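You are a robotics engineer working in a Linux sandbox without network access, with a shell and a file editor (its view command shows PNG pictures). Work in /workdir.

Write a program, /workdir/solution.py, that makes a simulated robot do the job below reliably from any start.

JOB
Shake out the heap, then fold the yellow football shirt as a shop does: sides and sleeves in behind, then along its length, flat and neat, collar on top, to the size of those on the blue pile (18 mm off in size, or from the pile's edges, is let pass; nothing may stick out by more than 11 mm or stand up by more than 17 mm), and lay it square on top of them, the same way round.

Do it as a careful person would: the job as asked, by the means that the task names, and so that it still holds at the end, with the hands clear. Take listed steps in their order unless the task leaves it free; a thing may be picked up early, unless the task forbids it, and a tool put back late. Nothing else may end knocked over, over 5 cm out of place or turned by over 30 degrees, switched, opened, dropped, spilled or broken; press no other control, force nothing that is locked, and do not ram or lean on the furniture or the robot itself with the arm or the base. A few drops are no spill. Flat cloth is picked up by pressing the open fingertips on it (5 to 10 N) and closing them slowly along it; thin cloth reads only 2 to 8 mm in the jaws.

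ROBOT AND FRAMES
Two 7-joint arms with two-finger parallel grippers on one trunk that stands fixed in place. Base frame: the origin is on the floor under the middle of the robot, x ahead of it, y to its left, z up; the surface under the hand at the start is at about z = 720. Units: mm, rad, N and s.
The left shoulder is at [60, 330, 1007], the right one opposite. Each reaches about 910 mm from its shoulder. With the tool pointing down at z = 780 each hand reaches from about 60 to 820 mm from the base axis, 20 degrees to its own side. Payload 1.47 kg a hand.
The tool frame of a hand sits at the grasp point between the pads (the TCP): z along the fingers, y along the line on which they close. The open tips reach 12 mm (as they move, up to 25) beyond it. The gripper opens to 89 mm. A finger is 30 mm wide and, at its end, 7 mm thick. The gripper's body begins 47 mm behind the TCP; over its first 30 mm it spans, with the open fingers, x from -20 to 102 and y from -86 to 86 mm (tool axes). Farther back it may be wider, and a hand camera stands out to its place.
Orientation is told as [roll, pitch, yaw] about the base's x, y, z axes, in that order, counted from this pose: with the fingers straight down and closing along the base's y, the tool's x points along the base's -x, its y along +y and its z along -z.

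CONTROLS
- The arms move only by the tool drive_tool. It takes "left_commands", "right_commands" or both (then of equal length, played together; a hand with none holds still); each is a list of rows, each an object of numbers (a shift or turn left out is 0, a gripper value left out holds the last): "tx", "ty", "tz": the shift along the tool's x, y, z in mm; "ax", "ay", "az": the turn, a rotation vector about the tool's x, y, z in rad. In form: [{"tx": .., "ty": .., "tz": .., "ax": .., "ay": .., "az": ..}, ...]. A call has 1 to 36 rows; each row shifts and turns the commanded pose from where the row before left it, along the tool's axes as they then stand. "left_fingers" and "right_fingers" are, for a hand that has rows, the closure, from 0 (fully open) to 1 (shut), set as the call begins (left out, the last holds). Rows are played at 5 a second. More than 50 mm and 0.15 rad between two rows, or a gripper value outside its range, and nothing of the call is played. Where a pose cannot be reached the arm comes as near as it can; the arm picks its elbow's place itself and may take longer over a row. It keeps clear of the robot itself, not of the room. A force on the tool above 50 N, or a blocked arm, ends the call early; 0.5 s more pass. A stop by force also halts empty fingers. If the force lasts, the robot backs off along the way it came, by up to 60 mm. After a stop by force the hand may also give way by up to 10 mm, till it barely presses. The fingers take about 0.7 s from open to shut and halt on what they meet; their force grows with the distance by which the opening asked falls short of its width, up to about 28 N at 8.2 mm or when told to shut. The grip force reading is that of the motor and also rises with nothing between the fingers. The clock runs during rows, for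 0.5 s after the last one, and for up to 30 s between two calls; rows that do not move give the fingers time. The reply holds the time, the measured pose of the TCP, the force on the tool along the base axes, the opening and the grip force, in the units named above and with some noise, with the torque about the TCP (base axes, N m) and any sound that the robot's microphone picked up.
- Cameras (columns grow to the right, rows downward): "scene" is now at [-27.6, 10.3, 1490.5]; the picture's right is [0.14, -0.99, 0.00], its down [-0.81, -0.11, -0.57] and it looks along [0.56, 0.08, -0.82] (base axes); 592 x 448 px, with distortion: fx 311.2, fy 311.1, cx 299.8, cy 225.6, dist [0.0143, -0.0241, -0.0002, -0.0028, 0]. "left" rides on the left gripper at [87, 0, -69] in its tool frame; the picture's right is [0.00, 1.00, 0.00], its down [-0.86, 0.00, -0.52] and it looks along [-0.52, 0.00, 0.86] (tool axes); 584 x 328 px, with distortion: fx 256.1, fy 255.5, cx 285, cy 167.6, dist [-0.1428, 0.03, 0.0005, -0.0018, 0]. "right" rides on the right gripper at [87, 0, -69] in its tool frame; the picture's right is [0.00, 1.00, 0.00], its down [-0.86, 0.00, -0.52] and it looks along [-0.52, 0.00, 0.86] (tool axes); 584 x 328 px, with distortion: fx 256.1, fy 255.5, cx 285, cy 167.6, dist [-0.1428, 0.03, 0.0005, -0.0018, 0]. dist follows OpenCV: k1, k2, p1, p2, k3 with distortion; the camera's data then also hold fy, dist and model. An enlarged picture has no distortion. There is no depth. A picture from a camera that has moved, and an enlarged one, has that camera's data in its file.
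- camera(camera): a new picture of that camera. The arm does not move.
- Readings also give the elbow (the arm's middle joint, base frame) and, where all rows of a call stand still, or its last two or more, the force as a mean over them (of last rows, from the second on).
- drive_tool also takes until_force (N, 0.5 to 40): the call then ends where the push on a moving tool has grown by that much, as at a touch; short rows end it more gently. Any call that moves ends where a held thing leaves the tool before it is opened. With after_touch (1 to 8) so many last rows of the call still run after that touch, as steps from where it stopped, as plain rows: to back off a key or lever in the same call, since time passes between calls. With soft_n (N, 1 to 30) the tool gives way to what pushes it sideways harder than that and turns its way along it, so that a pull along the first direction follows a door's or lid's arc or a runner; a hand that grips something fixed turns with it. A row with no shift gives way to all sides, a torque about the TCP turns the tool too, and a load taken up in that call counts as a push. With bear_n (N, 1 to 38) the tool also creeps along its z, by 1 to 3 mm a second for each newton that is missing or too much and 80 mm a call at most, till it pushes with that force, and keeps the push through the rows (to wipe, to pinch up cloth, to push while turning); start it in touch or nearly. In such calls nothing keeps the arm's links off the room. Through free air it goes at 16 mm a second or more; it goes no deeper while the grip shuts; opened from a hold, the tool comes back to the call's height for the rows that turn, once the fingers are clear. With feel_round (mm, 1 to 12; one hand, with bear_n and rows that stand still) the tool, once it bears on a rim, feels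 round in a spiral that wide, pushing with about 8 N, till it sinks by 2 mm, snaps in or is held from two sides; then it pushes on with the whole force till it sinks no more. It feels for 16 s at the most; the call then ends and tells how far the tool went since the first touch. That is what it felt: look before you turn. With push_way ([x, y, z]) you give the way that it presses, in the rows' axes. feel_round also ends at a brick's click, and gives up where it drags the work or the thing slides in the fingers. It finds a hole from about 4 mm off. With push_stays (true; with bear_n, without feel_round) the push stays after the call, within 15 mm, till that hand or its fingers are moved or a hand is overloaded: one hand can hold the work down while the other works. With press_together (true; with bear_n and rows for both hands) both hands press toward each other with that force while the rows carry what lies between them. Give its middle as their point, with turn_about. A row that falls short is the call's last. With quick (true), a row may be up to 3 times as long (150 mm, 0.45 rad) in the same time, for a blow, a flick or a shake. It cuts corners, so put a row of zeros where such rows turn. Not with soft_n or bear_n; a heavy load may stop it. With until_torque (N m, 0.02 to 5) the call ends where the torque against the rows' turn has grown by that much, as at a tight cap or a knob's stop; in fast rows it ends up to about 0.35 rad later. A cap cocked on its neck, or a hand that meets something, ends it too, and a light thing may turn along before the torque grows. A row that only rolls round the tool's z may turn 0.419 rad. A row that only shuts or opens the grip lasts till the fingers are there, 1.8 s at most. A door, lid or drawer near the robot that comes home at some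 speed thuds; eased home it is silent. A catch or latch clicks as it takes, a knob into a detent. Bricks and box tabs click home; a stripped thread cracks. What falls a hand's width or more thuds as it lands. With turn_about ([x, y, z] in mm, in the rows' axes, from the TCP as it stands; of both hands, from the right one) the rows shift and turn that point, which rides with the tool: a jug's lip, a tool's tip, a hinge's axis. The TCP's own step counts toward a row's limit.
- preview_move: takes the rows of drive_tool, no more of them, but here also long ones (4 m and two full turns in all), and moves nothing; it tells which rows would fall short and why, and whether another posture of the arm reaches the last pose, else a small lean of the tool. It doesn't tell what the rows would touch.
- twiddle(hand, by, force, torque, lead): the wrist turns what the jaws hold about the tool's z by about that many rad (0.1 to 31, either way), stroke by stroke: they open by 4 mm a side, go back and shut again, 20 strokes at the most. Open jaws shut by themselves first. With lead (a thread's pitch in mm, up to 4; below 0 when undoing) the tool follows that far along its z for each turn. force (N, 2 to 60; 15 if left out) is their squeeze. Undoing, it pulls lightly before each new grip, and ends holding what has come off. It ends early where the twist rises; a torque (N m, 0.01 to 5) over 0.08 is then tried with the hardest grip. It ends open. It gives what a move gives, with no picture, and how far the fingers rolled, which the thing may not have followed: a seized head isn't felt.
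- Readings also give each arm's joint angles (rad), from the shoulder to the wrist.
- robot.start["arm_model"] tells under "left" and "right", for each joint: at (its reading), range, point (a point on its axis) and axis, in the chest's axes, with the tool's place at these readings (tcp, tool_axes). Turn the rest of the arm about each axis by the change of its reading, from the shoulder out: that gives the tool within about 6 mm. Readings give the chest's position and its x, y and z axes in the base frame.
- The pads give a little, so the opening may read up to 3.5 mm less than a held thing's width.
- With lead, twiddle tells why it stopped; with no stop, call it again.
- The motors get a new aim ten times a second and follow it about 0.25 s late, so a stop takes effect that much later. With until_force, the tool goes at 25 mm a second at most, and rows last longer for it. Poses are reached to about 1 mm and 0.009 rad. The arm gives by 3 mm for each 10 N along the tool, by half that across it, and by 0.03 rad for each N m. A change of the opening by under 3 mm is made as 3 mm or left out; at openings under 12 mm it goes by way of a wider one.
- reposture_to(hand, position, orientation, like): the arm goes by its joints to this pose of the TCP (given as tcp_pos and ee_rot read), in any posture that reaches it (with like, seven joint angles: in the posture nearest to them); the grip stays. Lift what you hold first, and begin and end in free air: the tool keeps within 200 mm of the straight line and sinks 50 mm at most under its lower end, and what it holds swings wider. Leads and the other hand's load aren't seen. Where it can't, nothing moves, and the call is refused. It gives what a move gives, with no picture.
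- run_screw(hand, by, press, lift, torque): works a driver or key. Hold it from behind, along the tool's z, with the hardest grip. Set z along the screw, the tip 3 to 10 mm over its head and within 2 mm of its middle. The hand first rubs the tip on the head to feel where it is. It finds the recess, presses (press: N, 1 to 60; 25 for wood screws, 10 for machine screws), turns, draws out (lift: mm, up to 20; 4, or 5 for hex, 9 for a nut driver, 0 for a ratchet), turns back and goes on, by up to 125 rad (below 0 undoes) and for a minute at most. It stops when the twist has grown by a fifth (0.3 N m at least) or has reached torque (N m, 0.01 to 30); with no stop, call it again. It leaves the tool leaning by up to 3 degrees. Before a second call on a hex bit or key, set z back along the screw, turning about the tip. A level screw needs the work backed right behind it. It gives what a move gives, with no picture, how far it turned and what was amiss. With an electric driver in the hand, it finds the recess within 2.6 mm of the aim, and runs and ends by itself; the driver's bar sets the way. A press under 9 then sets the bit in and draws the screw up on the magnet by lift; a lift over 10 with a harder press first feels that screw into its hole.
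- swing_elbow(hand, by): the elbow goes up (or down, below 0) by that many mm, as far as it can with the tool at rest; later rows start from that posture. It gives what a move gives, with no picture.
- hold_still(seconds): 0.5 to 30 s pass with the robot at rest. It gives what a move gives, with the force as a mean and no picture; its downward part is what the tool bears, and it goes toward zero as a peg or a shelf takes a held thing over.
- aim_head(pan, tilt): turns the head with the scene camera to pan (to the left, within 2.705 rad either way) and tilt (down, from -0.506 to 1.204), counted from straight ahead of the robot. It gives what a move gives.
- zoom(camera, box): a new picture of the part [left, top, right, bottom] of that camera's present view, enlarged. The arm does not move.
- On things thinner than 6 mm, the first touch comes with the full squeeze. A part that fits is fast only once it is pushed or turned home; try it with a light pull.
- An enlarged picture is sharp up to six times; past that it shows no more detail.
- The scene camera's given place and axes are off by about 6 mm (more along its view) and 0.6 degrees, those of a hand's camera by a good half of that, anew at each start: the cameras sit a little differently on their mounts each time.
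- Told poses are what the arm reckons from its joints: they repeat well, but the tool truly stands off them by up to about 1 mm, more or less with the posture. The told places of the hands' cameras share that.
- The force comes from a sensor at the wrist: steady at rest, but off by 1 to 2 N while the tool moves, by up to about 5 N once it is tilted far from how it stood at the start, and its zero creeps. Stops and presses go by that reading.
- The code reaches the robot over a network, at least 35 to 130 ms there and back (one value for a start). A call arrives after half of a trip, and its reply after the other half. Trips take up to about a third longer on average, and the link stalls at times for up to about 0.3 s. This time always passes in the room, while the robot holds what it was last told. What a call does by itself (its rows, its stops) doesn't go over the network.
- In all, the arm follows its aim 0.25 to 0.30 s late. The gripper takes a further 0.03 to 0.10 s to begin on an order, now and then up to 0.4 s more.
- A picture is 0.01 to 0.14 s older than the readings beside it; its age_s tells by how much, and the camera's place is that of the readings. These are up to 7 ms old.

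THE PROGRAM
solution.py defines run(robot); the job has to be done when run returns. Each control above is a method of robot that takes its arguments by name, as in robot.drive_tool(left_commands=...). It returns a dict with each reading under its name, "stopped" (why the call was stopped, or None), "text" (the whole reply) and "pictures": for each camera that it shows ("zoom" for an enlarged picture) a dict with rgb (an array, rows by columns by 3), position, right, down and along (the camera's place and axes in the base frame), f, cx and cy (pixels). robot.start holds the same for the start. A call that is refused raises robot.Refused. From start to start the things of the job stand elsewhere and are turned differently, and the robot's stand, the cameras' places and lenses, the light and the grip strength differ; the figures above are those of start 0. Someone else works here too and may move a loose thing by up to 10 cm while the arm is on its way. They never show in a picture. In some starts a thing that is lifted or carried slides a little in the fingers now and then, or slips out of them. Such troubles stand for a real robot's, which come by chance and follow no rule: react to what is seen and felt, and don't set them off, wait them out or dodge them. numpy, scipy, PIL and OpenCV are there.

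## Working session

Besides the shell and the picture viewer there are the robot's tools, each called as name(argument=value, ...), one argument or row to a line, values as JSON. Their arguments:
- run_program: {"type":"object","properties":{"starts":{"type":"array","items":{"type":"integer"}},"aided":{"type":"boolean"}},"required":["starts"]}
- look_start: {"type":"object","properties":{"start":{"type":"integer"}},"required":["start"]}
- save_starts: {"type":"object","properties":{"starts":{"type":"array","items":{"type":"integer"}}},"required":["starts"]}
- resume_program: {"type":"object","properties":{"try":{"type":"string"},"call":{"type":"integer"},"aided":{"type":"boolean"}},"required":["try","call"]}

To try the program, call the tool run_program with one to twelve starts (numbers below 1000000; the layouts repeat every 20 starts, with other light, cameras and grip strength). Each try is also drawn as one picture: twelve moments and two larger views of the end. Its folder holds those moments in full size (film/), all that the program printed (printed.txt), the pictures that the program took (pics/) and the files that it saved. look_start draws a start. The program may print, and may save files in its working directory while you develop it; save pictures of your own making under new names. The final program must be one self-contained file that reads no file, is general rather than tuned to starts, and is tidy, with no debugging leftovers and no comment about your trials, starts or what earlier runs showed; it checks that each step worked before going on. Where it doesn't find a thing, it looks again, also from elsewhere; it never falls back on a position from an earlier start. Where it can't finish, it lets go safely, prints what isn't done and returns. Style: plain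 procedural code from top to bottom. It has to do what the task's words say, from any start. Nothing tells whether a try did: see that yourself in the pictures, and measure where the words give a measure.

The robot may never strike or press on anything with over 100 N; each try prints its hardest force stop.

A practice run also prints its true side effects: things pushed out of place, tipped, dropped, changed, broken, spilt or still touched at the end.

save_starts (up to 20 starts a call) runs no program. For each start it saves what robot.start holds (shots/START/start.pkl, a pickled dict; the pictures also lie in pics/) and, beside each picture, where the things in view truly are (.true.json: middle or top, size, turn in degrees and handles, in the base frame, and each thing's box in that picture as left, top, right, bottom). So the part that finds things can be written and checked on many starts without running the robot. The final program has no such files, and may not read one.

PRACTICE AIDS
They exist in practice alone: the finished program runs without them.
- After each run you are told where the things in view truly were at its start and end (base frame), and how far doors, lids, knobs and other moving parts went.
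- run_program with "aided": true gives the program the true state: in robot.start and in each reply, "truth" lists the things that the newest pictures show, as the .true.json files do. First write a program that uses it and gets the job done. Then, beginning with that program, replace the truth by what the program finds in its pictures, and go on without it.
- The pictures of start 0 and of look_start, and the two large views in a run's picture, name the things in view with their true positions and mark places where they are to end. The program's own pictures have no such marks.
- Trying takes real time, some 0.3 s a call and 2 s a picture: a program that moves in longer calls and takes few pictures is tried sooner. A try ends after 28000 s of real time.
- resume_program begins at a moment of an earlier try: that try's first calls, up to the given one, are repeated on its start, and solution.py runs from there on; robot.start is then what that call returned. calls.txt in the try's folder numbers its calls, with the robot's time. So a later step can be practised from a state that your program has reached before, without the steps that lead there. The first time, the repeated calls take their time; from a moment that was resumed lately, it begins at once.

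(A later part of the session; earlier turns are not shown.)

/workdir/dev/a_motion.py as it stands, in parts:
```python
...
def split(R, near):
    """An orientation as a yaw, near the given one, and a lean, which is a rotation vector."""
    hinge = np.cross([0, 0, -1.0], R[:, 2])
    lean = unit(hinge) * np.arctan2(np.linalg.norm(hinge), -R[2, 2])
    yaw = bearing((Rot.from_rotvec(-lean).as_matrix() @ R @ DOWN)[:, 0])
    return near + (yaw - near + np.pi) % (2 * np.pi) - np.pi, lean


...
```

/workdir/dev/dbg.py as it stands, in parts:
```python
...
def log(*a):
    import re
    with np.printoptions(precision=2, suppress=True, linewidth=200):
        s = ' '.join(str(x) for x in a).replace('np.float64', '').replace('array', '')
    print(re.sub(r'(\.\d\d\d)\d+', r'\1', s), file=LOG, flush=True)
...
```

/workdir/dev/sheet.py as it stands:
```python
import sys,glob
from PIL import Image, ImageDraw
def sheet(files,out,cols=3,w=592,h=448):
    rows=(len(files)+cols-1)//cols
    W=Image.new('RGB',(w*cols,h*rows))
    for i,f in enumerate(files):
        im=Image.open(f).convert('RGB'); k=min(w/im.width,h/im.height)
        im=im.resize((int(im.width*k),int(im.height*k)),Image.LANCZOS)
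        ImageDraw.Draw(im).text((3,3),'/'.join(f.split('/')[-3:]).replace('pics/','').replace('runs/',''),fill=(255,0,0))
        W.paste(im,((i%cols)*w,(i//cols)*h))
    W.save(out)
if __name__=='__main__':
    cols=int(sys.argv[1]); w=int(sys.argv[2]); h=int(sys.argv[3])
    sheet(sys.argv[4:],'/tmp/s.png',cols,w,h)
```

View /tmp/s.png

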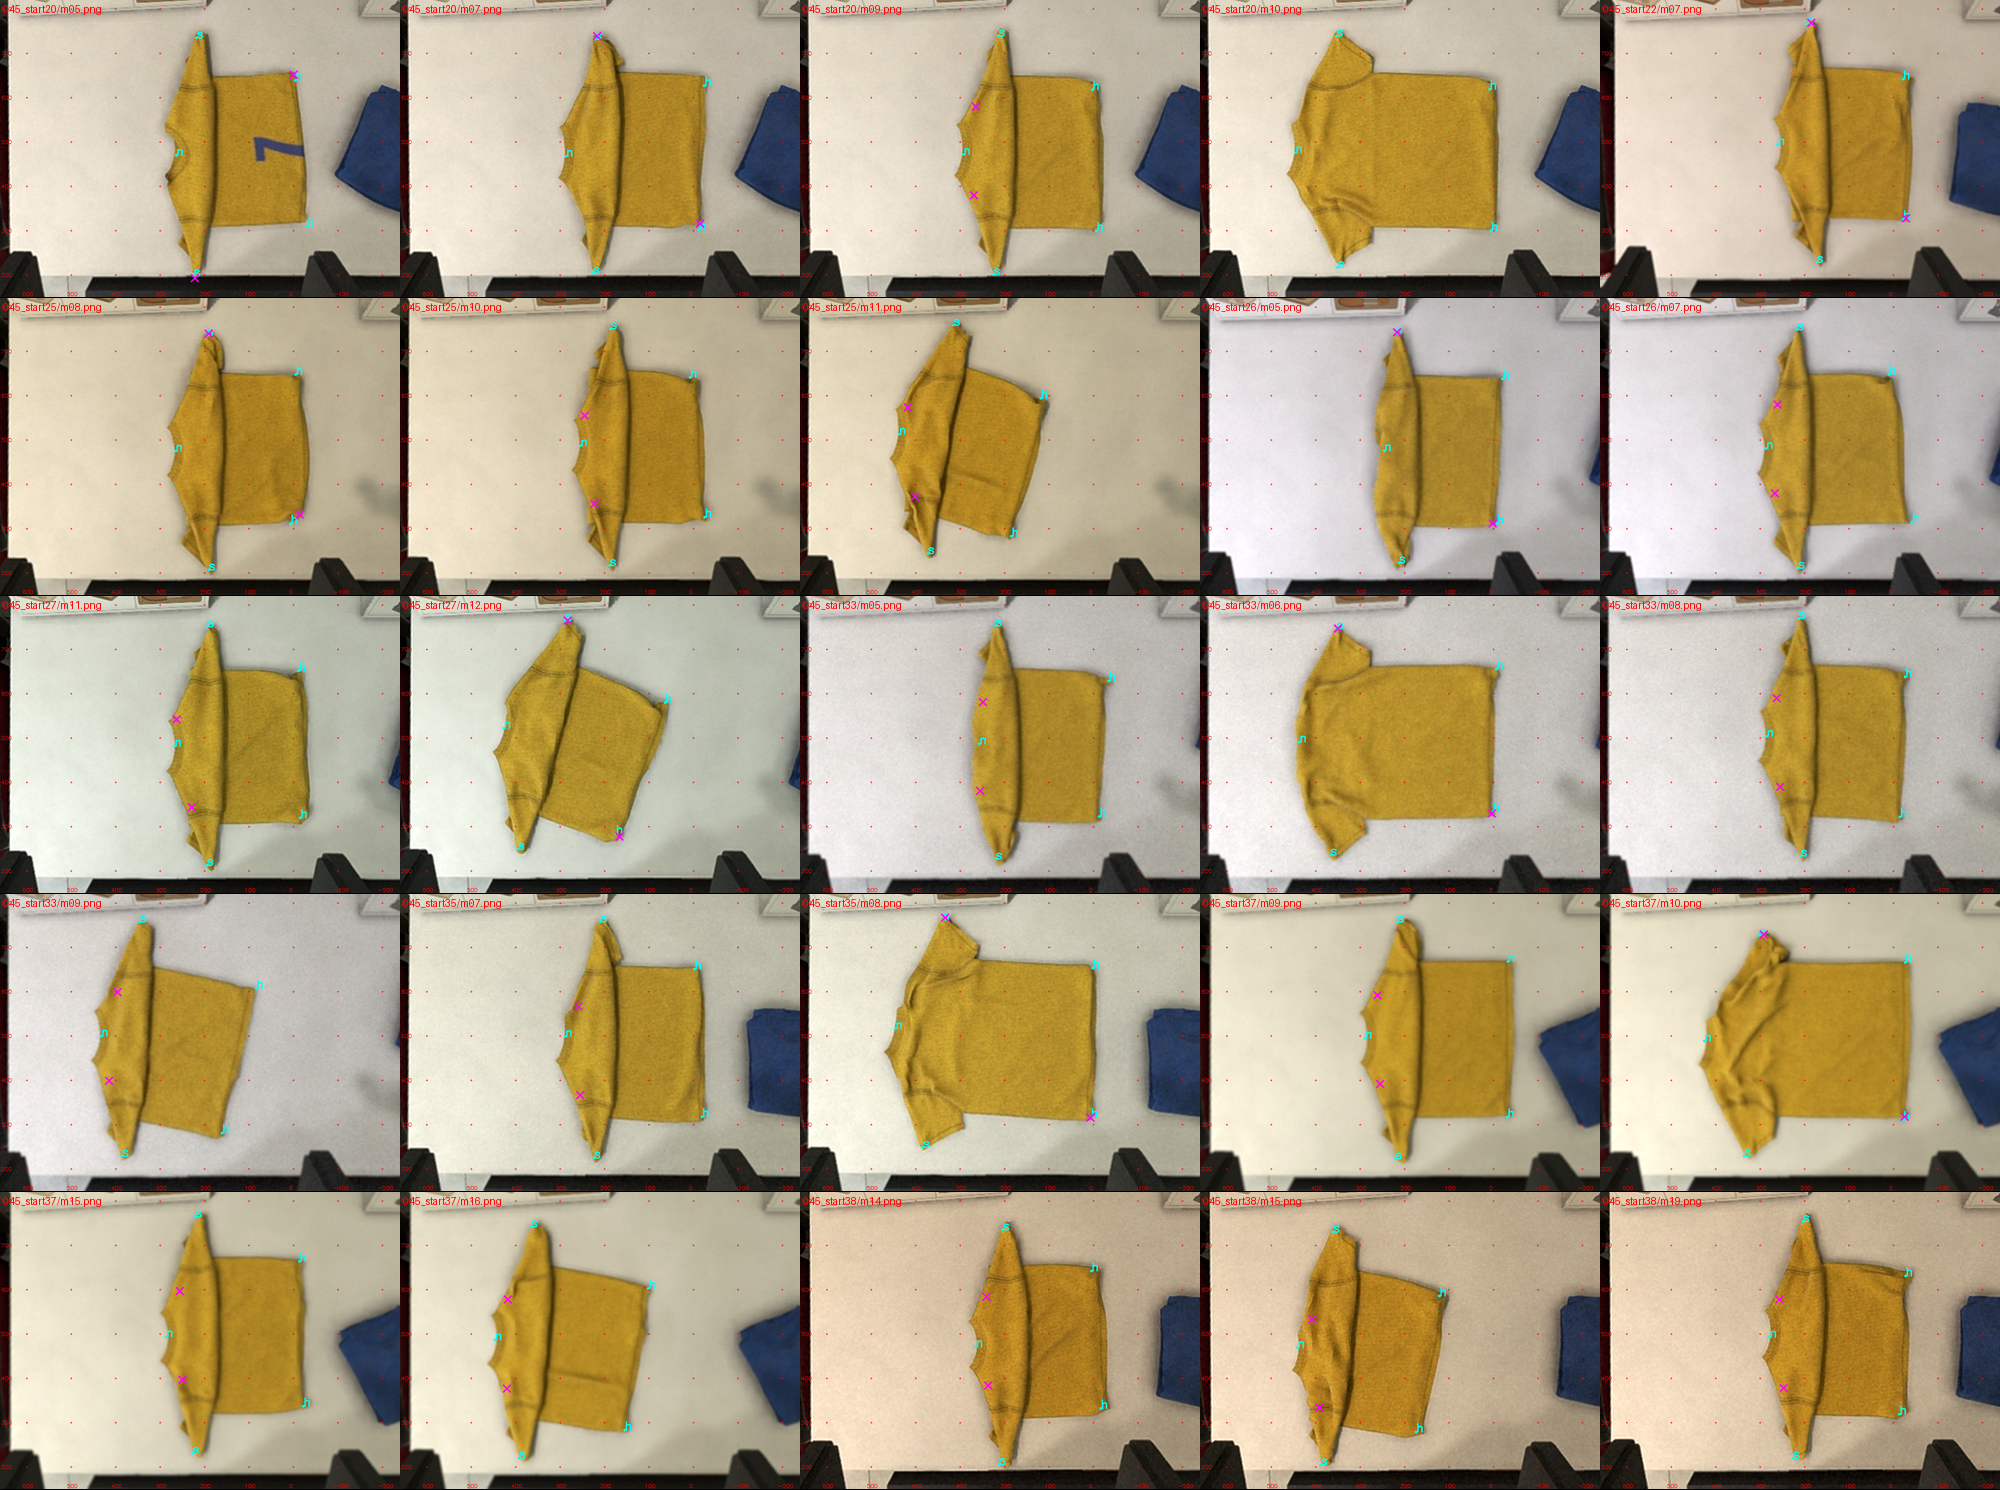

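```bash
cd /workdir/dev; for s in 20 35 39 30; do echo "=== $s"; grep -B14 -E "^MISSED \[0.0" ../runs/045_start$s/log.txt | grep -vE "truth" | cut -c1-210 | head -34; done
```

```text
=== 20
 [ 82.18  88.44  90.71  90.97  91.24  91.5   91.77  94.03  98.3   98.56  96.83]] [ -5.19 473.44]
  #207 t=374.2 r=2176 drive_tool {'left_fingers': 0.6, 'right_fingers': 0.6, 'left_commands': 7, 'right_commands': 7, 'quick': True} 
        l [558.9, -6.4, 814.9] [-0.091, -0.189, -3.122] F [0.6, 1.1, 10.7] o 35.5 q [0.466, 0.787, 0.171, 1.321, -0.093, 1.25, 0.648] e [274.1, 213.0, 1176.7]
        r [428.6, -7.4, 803.7] [-0.103, 0.145, 3.115] F [-1.2, -2.4, -10.4] o 35.1 q [0.255, 0.271, 0.452, 2.318, -0.328, 0.421, 0.99] e [174.1, -277.0, 1277.2]
  #208 t=375.2 r=2180 drive_tool {'left_commands': 2, 'right_commands': 2} 
        l [560.0, -6.1, 764.9] [-0.089, -0.188, -3.122] F [1.4, 2.7, 11.5] o 35.5 q [0.468, 0.862, 0.164, 1.342, -0.099, 1.154, 0.646] e [284.9, 206.9, 1159.1]
        r [429.6, -6.5, 753.8] [-0.106, 0.147, 3.117] F [-2.2, -3.4, -10.2] o 35.1 q [0.33, 0.407, 0.346, 2.304, -0.487, 0.302, 1.11] e [206.9, -260.9, 1256.0]
  #209 t=376.6 r=2191 drive_tool {'left_commands': 4, 'right_commands': 4, 'bear_n': 6} 
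        l [559.7, -5.9, 764.0] [-0.092, -0.19, -3.123] F [2.9, 2.1, 5.4] o 35.5 q [0.468, 0.866, 0.162, 1.337, -0.099, 1.159, 0.648] e [285.1, 206.0, 1157.3]
        r [434.2, -1.5, 750.1] [-0.113, 0.177, 3.121] F [-3.8, -3.6, 3.9] o 35.9 q [0.379, 0.424, 0.297, 2.293, -0.545, 0.267, 1.162] e [208.9, -253.9, 1253.0]
  #210 t=377.9 r=2205 drive_tool {'left_fingers': 1.0, 'right_fingers': 1.0, 'left_commands': 2, 'right_commands': 2, 'bear_n': 6} 
        l [560.1, -5.3, 765.7] [-0.096, -0.189, -3.122] F [2.8, 2.7, 6.8] o 0.0 q [0.469, 0.862, 0.161, 1.337, -0.103, 1.161, 0.648] e [285.0, 206.0, 1158.0]
        r [434.8, 0.4, 751.6] [-0.125, 0.178, 3.117] F [-3.5, -0.7, 5.3] o 5.2 q [0.375, 0.424, 0.298, 2.295, -0.543, 0.255, 1.162] e [209.1, -255.1, 1252.9]
shut [0.0, 5.2] [([555.19,  -2.9 , 740.28]), ([439.45,   3.53, 726.21])] [([0.1 , 0.18, 0.  ]), ([ 0.1 , -0.18,  0.  ])]
MISSED [0.0, 5.2]
--
 [ 80.41  87.58  90.75  91.92  91.09  92.25  91.42  94.59  97.76  98.93  96.1 ]] [ -4.11 468.44]
  #218 t=391.7 r=2249 drive_tool {'left_fingers': 0.6, 'right_fingers': 0.6, 'left_commands': 7, 'right_commands': 7, 'quick': True} 
        l [565.2, 2.0, 816.4] [-0.096, -0.18, -3.095] F [0.7, 2.3, 10.7] o 35.5 q [0.431, 0.785, 0.199, 1.325, -0.117, 1.248, 0.675] e [277.1, 218.9, 1178.0]
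        r [433.1, -2.3, 804.9] [-0.105, 0.152, 3.138] F [-0.6, -2.4, -9.1] o 35.1 q [0.288, 0.281, 0.421, 2.299, -0.316, 0.421, 0.956] e [176.0, -272.9, 1274.8]
  #219 t=392.7 r=2252 drive_tool {'left_commands': 2, 'right_commands': 2} 
        l [565.6, 1.8, 766.0] [-0.091, -0.185, -3.096] F [2.4, 2.5, 10.7] o 35.5 q [0.433, 0.862, 0.192, 1.34, -0.124, 1.155, 0.67] e [288.0, 214.0, 1157.7]
        r [434.5, -1.8, 754.7] [-0.11, 0.152, 3.138] F [-2.4, -3.2, -9.0] o 35.1 q [0.358, 0.415, 0.323, 2.286, -0.457, 0.3, 1.065] e [208.0, -257.1, 1254.9]
  #220 t=394.1 r=2267 drive_tool {'left_commands': 4, 'right_commands': 4, 'bear_n': 6} 
        l [565.1, 3.2, 764.3] [-0.096, -0.189, -3.094] F [3.5, 1.9, 5.5] o 35.5 q [0.433, 0.866, 0.19, 1.34, -0.124, 1.159, 0.67] e [288.9, 213.0, 1158.1]
        r [438.6, 2.8, 750.3] [-0.112, 0.178, -3.14] F [-5.3, -4.2, 4.9] o 35.9 q [0.403, 0.435, 0.276, 2.274, -0.51, 0.271, 1.11] e [210.0, -249.9, 1251.9]
  #221 t=395.4 r=2286 drive_tool {'left_fingers': 1.0, 'right_fingers': 1.0, 'left_commands': 2, 'right_commands': 2, 'bear_n': 6} 
        l [565.1, 2.6, 765.4] [-0.098, -0.192, -3.096] F [3.1, 2.5, 6.0] o 0.0 q [0.435, 0.869, 0.19, 1.332, -0.124, 1.168, 0.67] e [289.0, 213.0, 1157.0]
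        r [439.0, 4.4, 751.5] [-0.124, 0.179, -3.138] F [-3.8, -1.8, 4.7] o 5.5 q [0.396, 0.433, 0.281, 2.278, -0.506, 0.257, 1.105] e [210.0, -251.1, 1252.0]
shut [0.0, 5.5] [([560.05,   4.92, 740.  ]), ([443.58,   7.63, 726.11])] [([0.09, 0.18, 0.  ]), ([ 0.1 , -0.18,  0.  ])]
MISSED [0.0, 5.5]
--
 [ 81.03  88.37  91.71  91.05  90.4   91.74  91.08  94.42  97.76  99.11  96.45]] [ -3.11 467.46]
  #229 t=410.2 r=2339 drive_tool {'left_fingers': 0.6, 'right_fingers': 0.6, 'left_commands': 7, 'right_commands': 7, 'quick': True} 
=== 35
fold -1 tip ((-223.996), (366.110)) edge -136.434 line -50.355 -64.170 neck [ 34.17 468.69]
  #205 t=399.4 r=2401 drive_tool {'left_fingers': 0.7, 'right_fingers': 0.7, 'left_commands': 9, 'right_commands': 9, 'quick': True} 
        l [228.2, 320.6, 811.9] [0.004, -0.749, 1.569] F [0.4, -0.5, -0.3] o 26.9 q [0.543, -0.347, 0.213, 2.974, -0.52, 1.11, -0.466] e [10.0, 347.2, 1300.0]
        r [316.9, -6.9, 807.2] [-0.002, -0.003, -1.569] F [-0.3, 0.8, 0.3] o 26.2 q [0.466, 0.106, 0.429, 2.445, -0.079, 0.604, -0.614] e [121.0, -275.1, 1292.9]
  #206 t=400.5 r=2403 drive_tool {'left_commands': 2, 'right_commands': 2} 
        l [229.6, 319.4, 761.5] [0.002, -0.738, 1.573] F [0.5, -0.2, -0.4] o 26.9 q [0.471, -0.084, 0.22, 2.957, -0.689, 0.916, -0.274] e [78.9, 308.0, 1303.0]
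        r [318.7, -7.6, 755.5] [0.0, -0.001, -1.571] F [0.0, 0.6, -0.1] o 26.2 q [0.496, 0.264, 0.375, 2.452, -0.22, 0.454, -0.515] e [158.8, -254.9, 1277.0]
  #207 t=401.9 r=2411 drive_tool {'left_commands': 4, 'right_commands': 4, 'bear_n': 6} 
        l [228.9, 326.9, 754.0] [0.0, -0.736, 1.573] F [0.7, -0.2, -0.2] o 26.9 q [0.449, -0.056, 0.202, 2.969, -0.749, 0.883, -0.244] e [87.0, 305.0, 1302.0]
        r [319.2, -7.6, 747.3] [0.003, 0.0, -1.573] F [-0.8, 0.2, 3.9] o 26.2 q [0.508, 0.288, 0.358, 2.454, -0.248, 0.428, -0.492] e [165.0, -250.8, 1274.0]
  #208 t=404.0 r=2427 drive_tool {'left_fingers': 1.0, 'right_fingers': 1.0, 'left_commands': 2, 'right_commands': 2, 'bear_n': 6} 
        l [229.6, 331.3, 750.2] [0.002, -0.738, 1.571] F [0.0, -1.0, 7.9] o 0.0 q [0.433, -0.037, 0.192, 2.969, -0.785, 0.869, -0.227] e [93.0, 304.0, 1302.1]
        r [319.6, -7.1, 747.0] [0.007, 0.002, -1.571] F [-0.4, 0.8, 5.8] o 2.6 q [0.511, 0.288, 0.353, 2.454, -0.255, 0.422, -0.487] e [165.0, -249.9, 1274.0]
shut [0.0, 2.6] [([229.54, 348.79, 730.96]), ([319.78,  -7.05, 721.  ])] [([0.74, 0.  , 0.  ]), ([0., 0., 0.])]
MISSED [0.0, 2.6]
--
fold -1 tip ((-229.035), (372.429)) edge -134.431 line -51.796 -65.522 neck [ 31.93 474.48]
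  #216 t=418.3 r=2457 drive_tool {'left_fingers': 0.7, 'right_fingers': 0.7, 'left_commands': 10, 'right_commands': 10, 'quick': True} 
        l [234.8, 328.1, 811.8] [-0.003, -0.787, 1.555] F [0.6, -0.1, -0.3] o 26.2 q [0.532, -0.314, 0.211, 2.967, -0.578, 1.114, -0.443] e [19.1, 342.2, 1301.9]
        r [319.4, -9.9, 806.6] [0.0, 0.005, -1.585] F [0.0, 0.5, 0.0] o 26.2 q [0.466, 0.101, 0.417, 2.456, -0.068, 0.59, -0.62] e [120.0, -276.0, 1294.0]
  #217 t=419.5 r=2460 drive_tool {'left_commands': 2, 'right_commands': 2} 
        l [235.2, 327.8, 760.3] [-0.007, -0.785, 1.558] F [0.4, -0.1, -0.1] o 26.2 q [0.464, -0.037, 0.213, 2.939, -0.759, 0.939, -0.232] e [91.0, 302.1, 1302.1]
        r [319.6, -9.5, 755.0] [0.0, 0.005, -1.585] F [-0.1, 0.3, -0.2] o 26.2 q [0.497, 0.258, 0.367, 2.461, -0.206, 0.443, -0.518] e [157.9, -255.0, 1277.9]
  #218 t=420.9 r=2468 drive_tool {'left_commands': 4, 'right_commands': 4, 'bear_n': 6} 
        l [234.8, 335.0, 753.4] [-0.007, -0.784, 1.558] F [0.6, -0.3, -0.3] o 26.2 q [0.445, -0.009, 0.195, 2.948, -0.813, 0.911, -0.202] e [100.1, 299.9, 1299.9]
        r [320.4, -9.3, 747.5] [0.003, 0.005, -1.587] F [-0.2, -0.5, 4.8] o 26.2 q [0.51, 0.283, 0.349, 2.459, -0.234, 0.419, -0.496] e [163.8, -250.8, 1275.3]
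  #219 t=426.8 r=2517 drive_tool {'left_fingers': 1.0, 'right_fingers': 1.0, 'left_commands': 2, 'right_commands': 2, 'bear_n': 6} 
        l [235.7, 339.6, 749.9] [-0.007, -0.785, 1.559] F [-0.2, -1.6, 7.2] o 0.0 q [0.431, 0.01, 0.183, 2.948, -0.85, 0.901, -0.187] e [105.9, 298.0, 1298.9]
        r [320.8, -8.5, 747.1] [0.002, 0.002, -1.588] F [-0.4, 0.4, 5.9] o 3.2 q [0.513, 0.288, 0.347, 2.452, -0.237, 0.426, -0.49] e [164.8, -249.9, 1274.0]
shut [0.0, 3.2] [([236.1 , 357.97, 731.51]), ([320.85,  -8.45, 721.1 ])] [([ 0.78, -0.01,  0.  ]), ([0., 0., 0.])]
MISSED [0.0, 3.2]
--
fold -1 tip ((-230.083), (374.389)) edge -131.196 line -52.415 -65.390 neck [ 31.8  477.17]
  #227 t=441.6 r=2552 drive_tool {'left_fingers': 0.7, 'right_fingers': 0.7, 'left_commands': 10, 'right_commands': 10, 'quick': True} 
=== 39
fold -1 tip ((-225.265), (358.952)) edge -136.872 line -50.850 -62.920 neck [ 34.78 469.62]
  #334 t=632.9 r=3681 drive_tool {'left_fingers': 0.7, 'right_fingers': 0.7, 'left_commands': 9, 'right_commands': 9, 'quick': True} 
        l [247.3, 381.9, 812.7] [0.003, 0.517, 1.578] F [-1.6, 0.5, 0.8] o 26.9 q [0.321, -0.92, -1.269, 2.948, -0.527, 1.025, -1.799] e [-136.1, 447.9, 1197.0]
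        r [335.4, 27.1, 807.5] [-0.002, -0.002, -1.571] F [0.2, -0.3, 0.3] o 26.4 q [0.529, 0.216, 0.384, 2.304, -0.133, 0.644, -0.56] e [145.0, -256.8, 1283.2]
  #335 t=634.0 r=3685 drive_tool {'left_commands': 2, 'right_commands': 2} 
        l [247.2, 382.2, 761.5] [0.003, 0.517, 1.579] F [-1.1, 0.7, 0.8] o 26.9 q [0.52, -0.744, -1.557, 2.958, -0.609, 0.775, -1.862] e [-85.9, 473.8, 1223.0]
        r [334.6, 27.4, 756.6] [0.0, 0.0, -1.571] F [0.5, -0.1, 0.2] o 26.4 q [0.562, 0.347, 0.337, 2.314, -0.232, 0.51, -0.489] e [174.9, -237.0, 1266.2]
  #336 t=635.4 r=3692 drive_tool {'left_commands': 4, 'right_commands': 4, 'bear_n': 6} 
        l [246.2, 379.6, 757.2] [0.002, 0.517, 1.579] F [-1.5, 0.9, 0.7] o 26.9 q [0.541, -0.73, -1.583, 2.965, -0.62, 0.749, -1.861] e [-81.0, 476.0, 1225.1]
        r [335.5, 28.3, 748.4] [0.002, 0.002, -1.571] F [0.0, -0.3, 4.0] o 25.9 q [0.572, 0.372, 0.323, 2.311, -0.251, 0.487, -0.473] e [179.0, -232.8, 1262.2]
  #337 t=637.2 r=3709 drive_tool {'left_fingers': 1.0, 'right_fingers': 1.0, 'left_commands': 2, 'right_commands': 2, 'bear_n': 6} 
        l [246.6, 377.3, 752.5] [0.003, 0.517, 1.579] F [-1.3, 0.8, 1.1] o 0.0 q [0.574, -0.716, -1.616, 2.969, -0.627, 0.719, -1.859] e [-74.9, 479.1, 1225.9]
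        r [336.3, 29.0, 748.1] [0.007, 0.003, -1.574] F [1.0, -0.1, 5.8] o 3.6 q [0.576, 0.374, 0.319, 2.311, -0.257, 0.48, -0.466] e [180.0, -233.0, 1261.9]
shut [0.0, 3.6] [([246.63, 364.45, 729.9 ]), ([336.48,  29.08, 722.1 ])] [([-0.52, -0.  , -0.  ]), ([0., 0., 0.])]
MISSED [0.0, 3.6]
--
fold -1 tip ((-225.260), (356.400)) edge -134.218 line -51.149 -63.325 neck [ 34.26 470.94]
  #345 t=651.5 r=3756 drive_tool {'left_fingers': 0.7, 'right_fingers': 0.7, 'left_commands': 9, 'right_commands': 9, 'quick': True} 
        l [254.8, 380.9, 811.5] [-0.004, 0.499, 1.552] F [-1.2, 0.7, 0.7] o 26.4 q [0.358, -0.874, -1.253, 2.941, -0.499, 0.984, -1.819] e [-123.3, 452.0, 1208.1]
        r [338.4, 28.5, 806.4] [-0.002, -0.002, -1.579] F [0.3, -0.1, 0.3] o 26.4 q [0.532, 0.227, 0.377, 2.293, -0.138, 0.644, -0.55] e [148.0, -256.1, 1282.0]
  #346 t=652.5 r=3759 drive_tool {'left_commands': 2, 'right_commands': 2} 
        l [255.0, 381.4, 760.3] [-0.002, 0.499, 1.555] F [-1.3, 0.7, 1.0] o 26.4 q [0.578, -0.693, -1.545, 2.951, -0.559, 0.728, -1.885] e [-67.0, 475.0, 1233.1]
        r [338.5, 29.4, 755.9] [0.0, -0.002, -1.579] F [0.5, -0.4, 0.5] o 26.4 q [0.565, 0.36, 0.33, 2.297, -0.234, 0.517, -0.48] e [177.0, -235.0, 1263.8]
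  #347 t=653.9 r=3770 drive_tool {'left_commands': 4, 'right_commands': 4, 'bear_n': 6} 
        l [256.1, 378.8, 756.2] [-0.003, 0.496, 1.555] F [-1.5, 0.4, 0.8] o 26.4 q [0.606, -0.679, -1.571, 2.957, -0.564, 0.7, -1.881] e [-62.2, 477.9, 1235.2]
        r [339.3, 29.4, 748.0] [0.003, 0.0, -1.58] F [-0.1, -1.2, 4.8] o 26.4 q [0.574, 0.38, 0.318, 2.297, -0.253, 0.494, -0.466] e [180.9, -232.1, 1261.1]
  #348 t=659.7 r=3830 drive_tool {'left_fingers': 1.0, 'right_fingers': 1.0, 'left_commands': 2, 'right_commands': 2, 'bear_n': 6} 
        l [255.9, 375.9, 750.5] [-0.005, 0.494, 1.555] F [-1.4, 1.8, 5.8] o 0.0 q [0.646, -0.66, -1.613, 2.964, -0.571, 0.658, -1.881] e [-53.0, 481.1, 1236.9]
        r [339.9, 30.1, 748.0] [0.002, 0.002, -1.581] F [1.1, -0.3, 5.5] o 6.5 q [0.571, 0.382, 0.319, 2.293, -0.25, 0.494, -0.469] e [182.0, -232.3, 1259.8]
shut [0.0, 6.5] [([255.84, 363.57, 727.61]), ([339.95,  30.15, 722.  ])] [([-0.5 ,  0.01,  0.  ]), ([0., 0., 0.])]
MISSED [0.0, 6.5]
--
fold -1 tip ((-221.264), (365.058)) edge -133.036 line -52.112 -65.619 neck [ 31.21 472.93]
  #356 t=672.9 r=3859 drive_tool {'left_fingers': 0.7, 'right_fingers': 0.7, 'left_commands': 9, 'right_commands': 9, 'quick': True} 
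=== 30
fold -1 tip ((-224.132), (361.880)) edge -133.880 line -49.911 -66.180 neck [ 31.92 469.14]
  #170 t=350.5 r=1979 drive_tool {'left_fingers': 0.7, 'right_fingers': 0.7, 'left_commands': 9, 'right_commands': 9, 'quick': True} 
        l [234.7, 346.1, 812.9] [0.004, 0.714, 1.599] F [0.7, 0.3, 0.1] o 26.9 q [0.316, -0.967, -1.401, 2.979, -0.459, 1.061, -1.868] e [-147.8, 451.8, 1181.0]
        r [333.9, -13.9, 806.6] [0.003, 0.0, -1.555] F [-0.7, 0.4, -0.3] o 26.4 q [0.456, 0.12, 0.396, 2.431, -0.086, 0.599, -0.665] e [126.0, -274.9, 1292.1]
  #171 t=352.6 r=1987 drive_tool {'left_commands': 2, 'right_commands': 2} 
        l [233.7, 345.8, 762.8] [0.004, 0.714, 1.599] F [0.3, 0.0, 0.3] o 26.9 q [0.534, -0.822, -1.702, 2.976, -0.552, 0.831, -1.943] e [-102.0, 487.1, 1201.1]
        r [333.3, -13.2, 755.3] [0.003, 0.0, -1.555] F [-0.8, 0.8, -0.3] o 26.4 q [0.489, 0.272, 0.347, 2.438, -0.215, 0.454, -0.569] e [162.9, -255.1, 1276.1]
  #172 t=354.1 r=1997 drive_tool {'left_commands': 4, 'right_commands': 4, 'bear_n': 6} 
        l [234.2, 339.2, 755.7] [0.004, 0.714, 1.601] F [0.4, 0.1, 0.2] o 26.9 q [0.585, -0.806, -1.752, 2.986, -0.567, 0.78, -1.937] e [-92.9, 492.9, 1203.0]
        r [334.2, -12.7, 747.4] [0.007, 0.002, -1.555] F [-1.1, -0.4, 4.5] o 26.4 q [0.501, 0.297, 0.332, 2.435, -0.241, 0.429, -0.55] e [168.9, -250.9, 1273.0]
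  #173 t=356.6 r=2017 drive_tool {'left_fingers': 1.0, 'right_fingers': 1.0, 'left_commands': 2, 'right_commands': 2, 'bear_n': 6} 
        l [234.9, 333.7, 750.3] [0.002, 0.715, 1.597] F [0.6, 0.9, 5.8] o 0.0 q [0.634, -0.796, -1.798, 2.995, -0.581, 0.738, -1.932] e [-84.9, 500.0, 1203.9]
        r [335.2, -12.0, 747.6] [0.005, 0.005, -1.555] F [-0.3, 0.8, 6.7] o 3.1 q [0.494, 0.3, 0.335, 2.433, -0.236, 0.429, -0.559] e [170.0, -251.0, 1272.1]
shut [0.0, 3.1] [([235.29, 316.66, 730.67]), ([335.33, -11.87, 721.6 ])] [([-0.72, -0.02, -0.  ]), ([0., 0., 0.])]
MISSED [0.0, 3.1]
--
fold -1 tip ((-223.260), (358.785)) edge -128.617 line -50.617 -69.105 neck [ 28.41 472.62]
  #181 t=372.4 r=2044 drive_tool {'left_fingers': 0.7, 'right_fingers': 0.7, 'left_commands': 9, 'right_commands': 9, 'quick': True} 
        l [245.4, 344.2, 813.5] [-0.002, 0.677, 1.574] F [0.9, -0.1, 0.1] o 26.9 q [0.361, -0.906, -1.34, 2.978, -0.4, 1.0, -1.88] e [-130.1, 457.0, 1197.1]
        r [339.3, -14.6, 806.2] [0.004, 0.0, -1.578] F [-0.9, 0.5, -0.4] o 26.9 q [0.464, 0.131, 0.379, 2.419, -0.089, 0.6, -0.653] e [128.9, -274.0, 1291.0]
  #182 t=374.3 r=2050 drive_tool {'left_commands': 2, 'right_commands': 2} 
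        l [244.4, 343.7, 762.3] [-0.002, 0.677, 1.574] F [0.6, 0.0, 0.3] o 26.9 q [0.602, -0.747, -1.649, 2.981, -0.461, 0.757, -1.972] e [-76.9, 487.9, 1219.0]
        r [340.0, -14.3, 755.2] [0.002, 0.0, -1.576] F [-0.6, 0.5, -0.6] o 26.9 q [0.492, 0.279, 0.332, 2.424, -0.208, 0.459, -0.567] e [165.0, -254.1, 1275.1]
  #183 t=375.8 r=2059 drive_tool {'left_commands': 4, 'right_commands': 4, 'bear_n': 6} 
        l [244.9, 337.6, 755.7] [-0.002, 0.677, 1.574] F [0.7, 0.2, 0.2] o 26.9 q [0.656, -0.731, -1.698, 2.99, -0.469, 0.709, -1.969] e [-67.0, 493.9, 1220.9]
        r [340.5, -13.5, 747.3] [0.005, 0.002, -1.576] F [-0.8, -0.4, 5.1] o 27.1 q [0.503, 0.304, 0.318, 2.424, -0.229, 0.433, -0.55] e [171.1, -251.1, 1272.1]
  #184 t=381.7 r=2106 drive_tool {'left_fingers': 1.0, 'right_fingers': 1.0, 'left_commands': 2, 'right_commands': 2, 'bear_n': 6} 
        l [244.9, 332.7, 750.1] [-0.004, 0.677, 1.574] F [1.5, 0.1, 6.1] o 0.0 q [0.702, -0.719, -1.744, 2.998, -0.476, 0.668, -1.969] e [-58.9, 499.2, 1222.0]
        r [341.2, -13.1, 747.5] [0.005, 0.006, -1.574] F [-1.2, 1.2, 5.7] o 4.1 q [0.501, 0.305, 0.319, 2.421, -0.229, 0.433, -0.553] e [170.9, -251.1, 1271.0]
shut [0.0, 4.1] [([245.06, 316.41, 729.83]), ([341.33, -12.94, 721.5 ])] [([-0.68,  0.  ,  0.  ]), ([0., 0., 0.])]
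MISSED [0.0, 4.1]
--
fold -1 tip ((-222.988), (353.971)) edge -125.713 line -51.723 -70.527 neck [ 26.63 473.19]
  #192 t=396.8 r=2139 drive_tool {'left_fingers': 0.7, 'right_fingers': 0.7, 'left_commands': 9, 'right_commands': 9, 'quick': True} 
```

```bash
cd /workdir/dev; R=../runs/045_start; python3 sheet.py 4 500 372 ${R}20/m{12,13,14,15}.png ${R}35/m{12,13,14,15}.png ${R}39/m{21,22,23}.png ${R}30/m12.png ${R}33/m{17,18,19,20}.png; grep -h TEXT ../runs/045*/log.txt | sed -e 's/TEXT [0-9]*//' | cut -c1-260 | sed 's/[0-9.]\+/N/g' | sort | uniq -c | sort -rn | head -20
```

```text
     31          ['right hand out of reach, approached as far as the arm can: row N (row N: the arm is stretched; short by N mm and N rad)']
      5          ['right hand out of reach, approached as far as the arm can: row N (row N: the arm would meet the other arm; short by N mm and N rad)']
```

View /tmp/s.png

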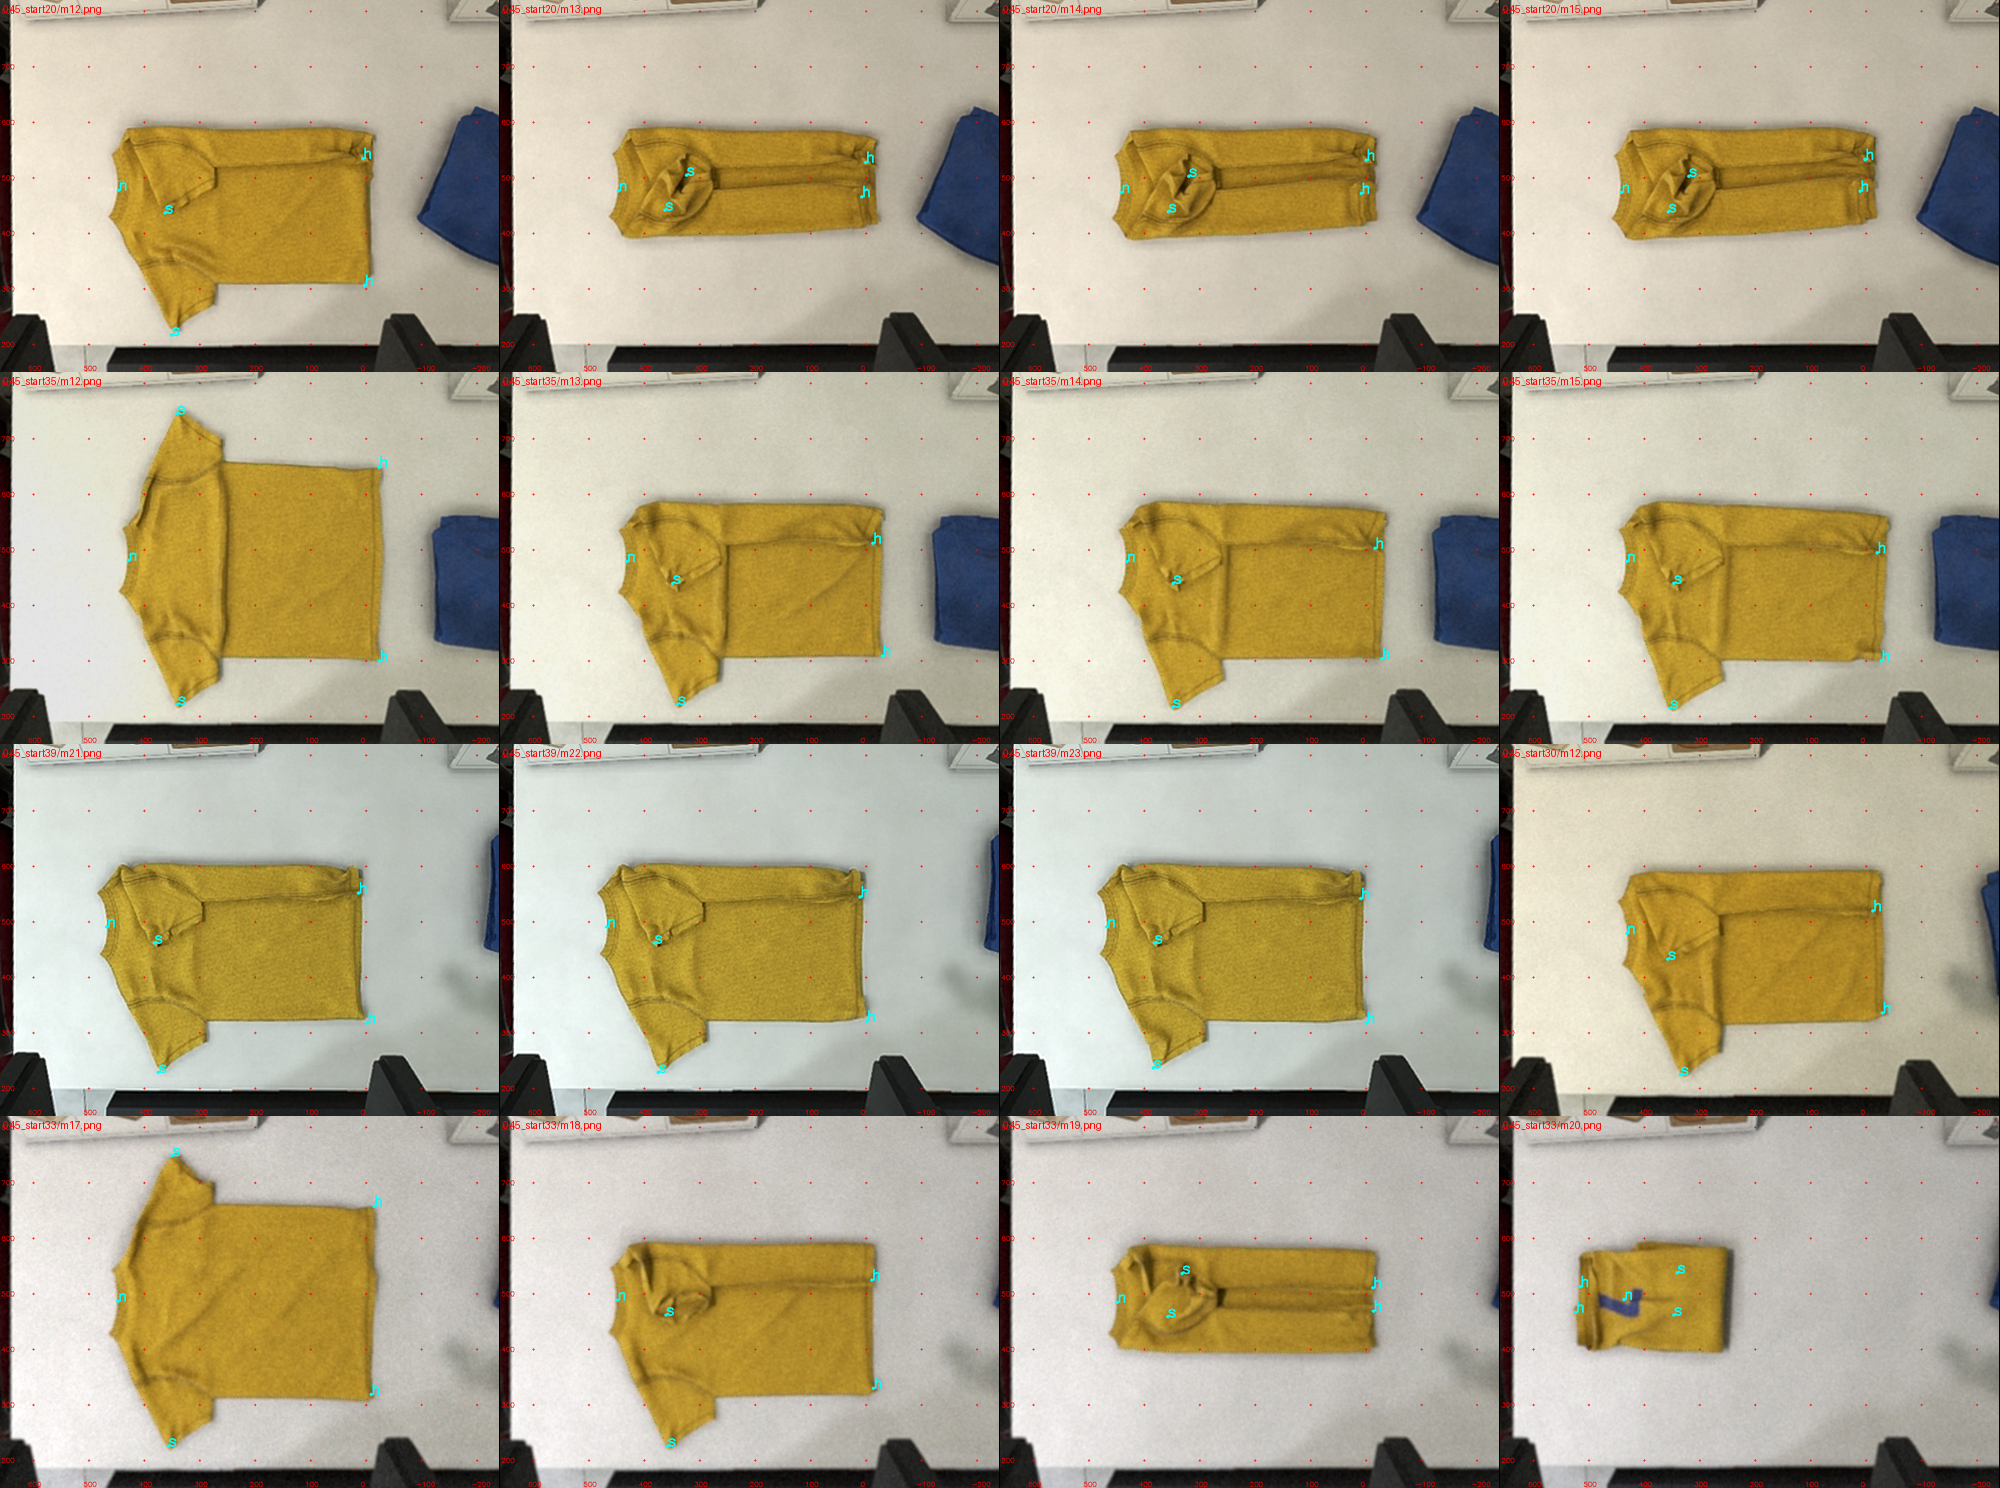

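```bash
cd /workdir/dev; cat > pulls.py <<'EOF'
import re,glob,sys
for f in sorted(glob.glob('/workdir/runs/'+sys.argv[1]+'*/log.txt')):
    L=[l for l in open(f) if re.match(r'(look|crosswise|shut|MISSED|taut|fold)',l)]
    for i,l in enumerate(L):
        if l.startswith('crosswise') and i+2<len(L) and L[i+1].startswith('shut') and not L[i+2].startswith('taut'):
            n=re.findall(r'-?\d+\.?\d*',L[i+1]); 
            if len(n)<8: continue
            n=list(map(float,n))
            if abs(n[2]-n[5])>260: continue
            nxt=[x for x in L[i+2:i+5] if x.startswith('crosswise')]
            g=lambda x: re.search(r'\[ *(-?[\d.]+) +([\d.]+) *\] misfit ([\d.]+)',x).groups()
            hem=lambda x: re.search(r'\(\[ *([\d.]+), *(-?[\d.]+)',x).groups()
            print(f.split('/')[-2],L[i-1].split()[1],'neck',g(l)[:2],'open',n[:2],'z',n[4],n[7],'y',n[3],n[6],'MISS' if L[i+2].startswith('MISSED') else '', '->',(g(nxt[0])[1:],hem(nxt[0])[1]) if nxt else '')
EOF
python3 pulls.py 045; python3 pulls.py 040 2>&1 | tail -12; grep -A1 -h "^strip" ../runs/045*/log.txt | grep -v "^--" | cut -c1-130; grep -n "path = " old/c_spread_v2.py; grep -n -A12 "def lay_crosswise" old/c_spread_v2.py
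```

```text
045_start20 9 neck ('0.5', '326.83') open [2.2, 5.2] z 721.9 722.53 y 265.85 270.5  -> (('465.66', '10.0'), '-8.58')
045_start25 10 neck ('33.38', '290.85') open [2.7, 5.7] z 724.7 725.51 y 245.9 226.2  -> (('321.11', '78.102'), '131.39')
045_start25 15 neck ('32.81', '309.06') open [2.4, 4.9] z 721.7 724.6 y 258.35 234.71  -> (('338.43', '69.426'), '111.53')
045_start25 22 neck ('29.5', '303.65') open [0.0, 7.6] z 721.3 725.31 y 255.0 237.12 MISS -> (('299.15', '90.354'), '-21.26')
045_start25 23 neck ('31.89', '299.15') open [2.4, 5.7] z 722.2 726.41 y 252.07 228.42  -> (('318.73', '78.102'), '144.03')
045_start26 7 neck ('-1.06', '323.65') open [2.4, 5.9] z 724.3 724.53 y 261.78 266.9  -> (('467.56', '12.165'), '-9.41')
045_start27 11 neck ('39.36', '306.37') open [4.8, 6.4] z 721.6 724.61 y 263.03 230.86  -> (('341.01', '70.767'), '111.08')
045_start27 14 neck ('19.53', '301.97') open [0.0, 6.0] z 720.9 724.81 y 257.08 226.92 MISS -> (('300.88', '89.822'), '-28.56')
045_start27 15 neck ('31.96', '300.88') open [0.0, 6.9] z 723.8 725.1 y 244.6 219.88 MISS -> (('301.27', '88.022'), '-27.93')
040_start17 8 neck ('0.3', '351.18') open [0.0, 6.3] z 721.6 723.9 y 279.11 277.18 MISS -> (('349.16', '63.150'), '-27.61')
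040_start17 9 neck ('-4.03', '349.16') open [3.0, 6.7] z 721.8 724.11 y 279.0 276.71  -> (('467.32', '12.0'), '-18.38')
040_start5 7 neck ('-14.76', '349.75') open [2.4, 3.2] z 723.2 720.82 y 272.17 281.8  -> (('463.35', '10.0'), '-28.29')
040_start9 12 neck ('3.1', '350.44') open [5.3, 5.3] z 720.4 721.22 y 282.95 289.33  -> (('468.75', '17.888'), '-22.78')
040_start9 13 neck ('-6.23', '468.75') open [0.0, 0.0] z 767.8 805.83 y 406.95 391.32 MISS -> (('468.14', '17.888'), '-22.15')
040_start9 14 neck ('-5.75', '468.14') open [0.0, 0.0] z 779.5 822.07 y 414.3 391.57 MISS -> (('467.41', '17.888'), '-21.44')
040_start9 17 neck ('3.47', '344.17') open [2.1, 2.1] z 721.6 724.21 y 274.81 278.73  -> (('465.9', '14.0'), '-17.2')
strip [[-82.82 -84.58 -88.31 -90.05 -91.78 -93.52 -95.25 -94.99 -94.73 -94.46 -98.2 ]
 [ 82.18  88.44  90.71  90.97  91.24  91.5   91.77  94.03  98.3   98.56  96.83]] [ -5.19 473.44]
strip [[-84.63 -87.58 -88.41 -91.24 -92.07 -94.9  -95.73 -94.56 -95.39 -94.22 -98.99]
 [ 80.41  87.58  90.75  91.92  91.09  92.25  91.42  94.59  97.76  98.93  96.1 ]] [ -4.11 468.44]
strip [[-82.08 -86.73 -89.52 -92.18 -92.84 -95.49 -96.15 -94.81 -95.46 -94.12 -98.64]
 [ 81.03  88.37  91.71  91.05  90.4   91.74  91.08  94.42  97.76  99.11  96.45]] [ -3.11 467.46]
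strip [[-87.61 -93.1  -94.6  -94.1  -93.6  -95.09 -96.59 -94.09 -93.58 -93.08 -94.58]
 [ 89.57  92.07  94.72  95.22  93.72  92.23  94.73  95.23  95.73  96.24  88.74]] [ -6.55 465.43]
strip [[-85.12 -86.76 -90.41 -92.03 -95.65 -97.28 -98.9  -98.52 -98.15 -99.77 -97.4 ]
 [ 77.89  88.27  90.64  93.02  95.39  95.77  96.15  98.52 100.9  101.28  95.65]] [-10.49 472.11]
strip [[ -83.54  -86.92  -92.24  -95.52  -96.86  -98.18  -99.49  -98.8  -100.12  -99.43  -96.74]
 [  81.5    90.19   92.87   95.56   96.25   96.93   97.62   98.3   100.99  101.68   94.36]] [ -9.38 465.46]
strip [[-90.84 -91.43 -94.03 -94.63 -95.19 -93.82 -94.42 -95.01 -95.61 -94.21 -92.8 ]
 [ 92.2   93.64  93.04  94.44  93.85  93.25  94.65  94.06  95.46  96.86  94.27]] [ -8.48 471.32]
strip [[-97.43 -95.95 -94.61 -95.26 -93.92 -94.57 -95.23 -93.89 -94.54 -93.2  -89.73]
 [ 90.22  95.69  95.04  94.38  95.73  95.07  94.42  93.77  95.11  94.45  89.81]] [-23.88 476.89]
57:    path = ((300, 1110), (300, 1060), (620, 790), (680, 740))
68:    path = ((-40, 350), (230, 125), (280, 88), (268, 50), (225, 12))
83:        path = ((max(385, start + 10), 45), (max(420, start + 15), 25), (max(436, start + 20), 8))
65:def lay_crosswise(width):
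66-    """Turns the shirt that hangs by its sleeves and lays it down to the left; the way back opens out the collar."""
67-    turn = [pair(HANG - [0, 200 * k], 1170 - 50 * k, width, -np.pi / 2 * k, CAMERAS_LEFT) for k in (0.25, 0.5, 0.75, 1)]
68-    path = ((-40, 350), (230, 125), (280, 88), (268, 50), (225, 12))
69-    return (move(*turn, step=40) and holds(HANDS)
70-            and move(*(crosswise(y, height, width) for y, height in path), step=35) and holds(HANDS))
71-
72-
73-def pull_shoulders(P, pose, depth):
74-    """Draws the shoulders away from the hem, which pulls out the ridge between the sleeves."""
75-    u, v = local(pose, P)
76-    angle = bearing(pose[1]) - np.pi / 2
77-    spots = {h: (spot(pose, SIDE[h] * 100, v[np.abs(u - SIDE[h] * 100) < 3].max(initial=0) - depth), CAMERAS_LEFT[h] - np.pi / 2 + angle)Traceback (most recent call last):
  File "/workdir/dev/pulls.py", line 13, in <module>
    print(f.split('/')[-2],L[i-1].split()[1],'neck',g(l)[:2],'open',n[:2],'z',n[4],n[7],'y',n[3],n[6],'MISS' if L[i+2].startswith('MISSED') else '', '->',(g(nxt[0])[1:],hem(nxt[0])[1]) if nxt else '')
                                                                                                                                                                         ~~~^^^^^^^^
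  File "/workdir/dev/pulls.py", line 12, in <lambda>
    hem=lambda x: re.search(r'\(\[ *([\d.]+), *(-?[\d.]+)',x).groups()
                  ^^^^^^^^^^^^^^^^^^^^^^^^^^^^^^^^^^^^^^^^^^^^^^^^^^
AttributeError: 'NoneType' object has no attribute 'groups'
```

```bash
cd /workdir/dev; python3 judge.py 045; cp /tmp/s.png /tmp/j.png; R=../runs/045_start; grep -B3 -A3 "would meet" ${R}29/log.txt | cut -c1-200 | head -30; python3 sheet.py 4 500 372 /tmp/j.png ${R}26/m{09,10,11,12}.png ${R}26/c_hang.png ${R}29/m{05,25,26}.png ${R}38/m24.png ${R}20/m{04,06}.png
```

```text
045_start26  209 x 254  turn -1.5 | L -6 R -2 near +13 far -4 | out L 2 R 7 n 1  z med 790 top 804 true 801 | pile est off u 1 v -3 -0.5
```

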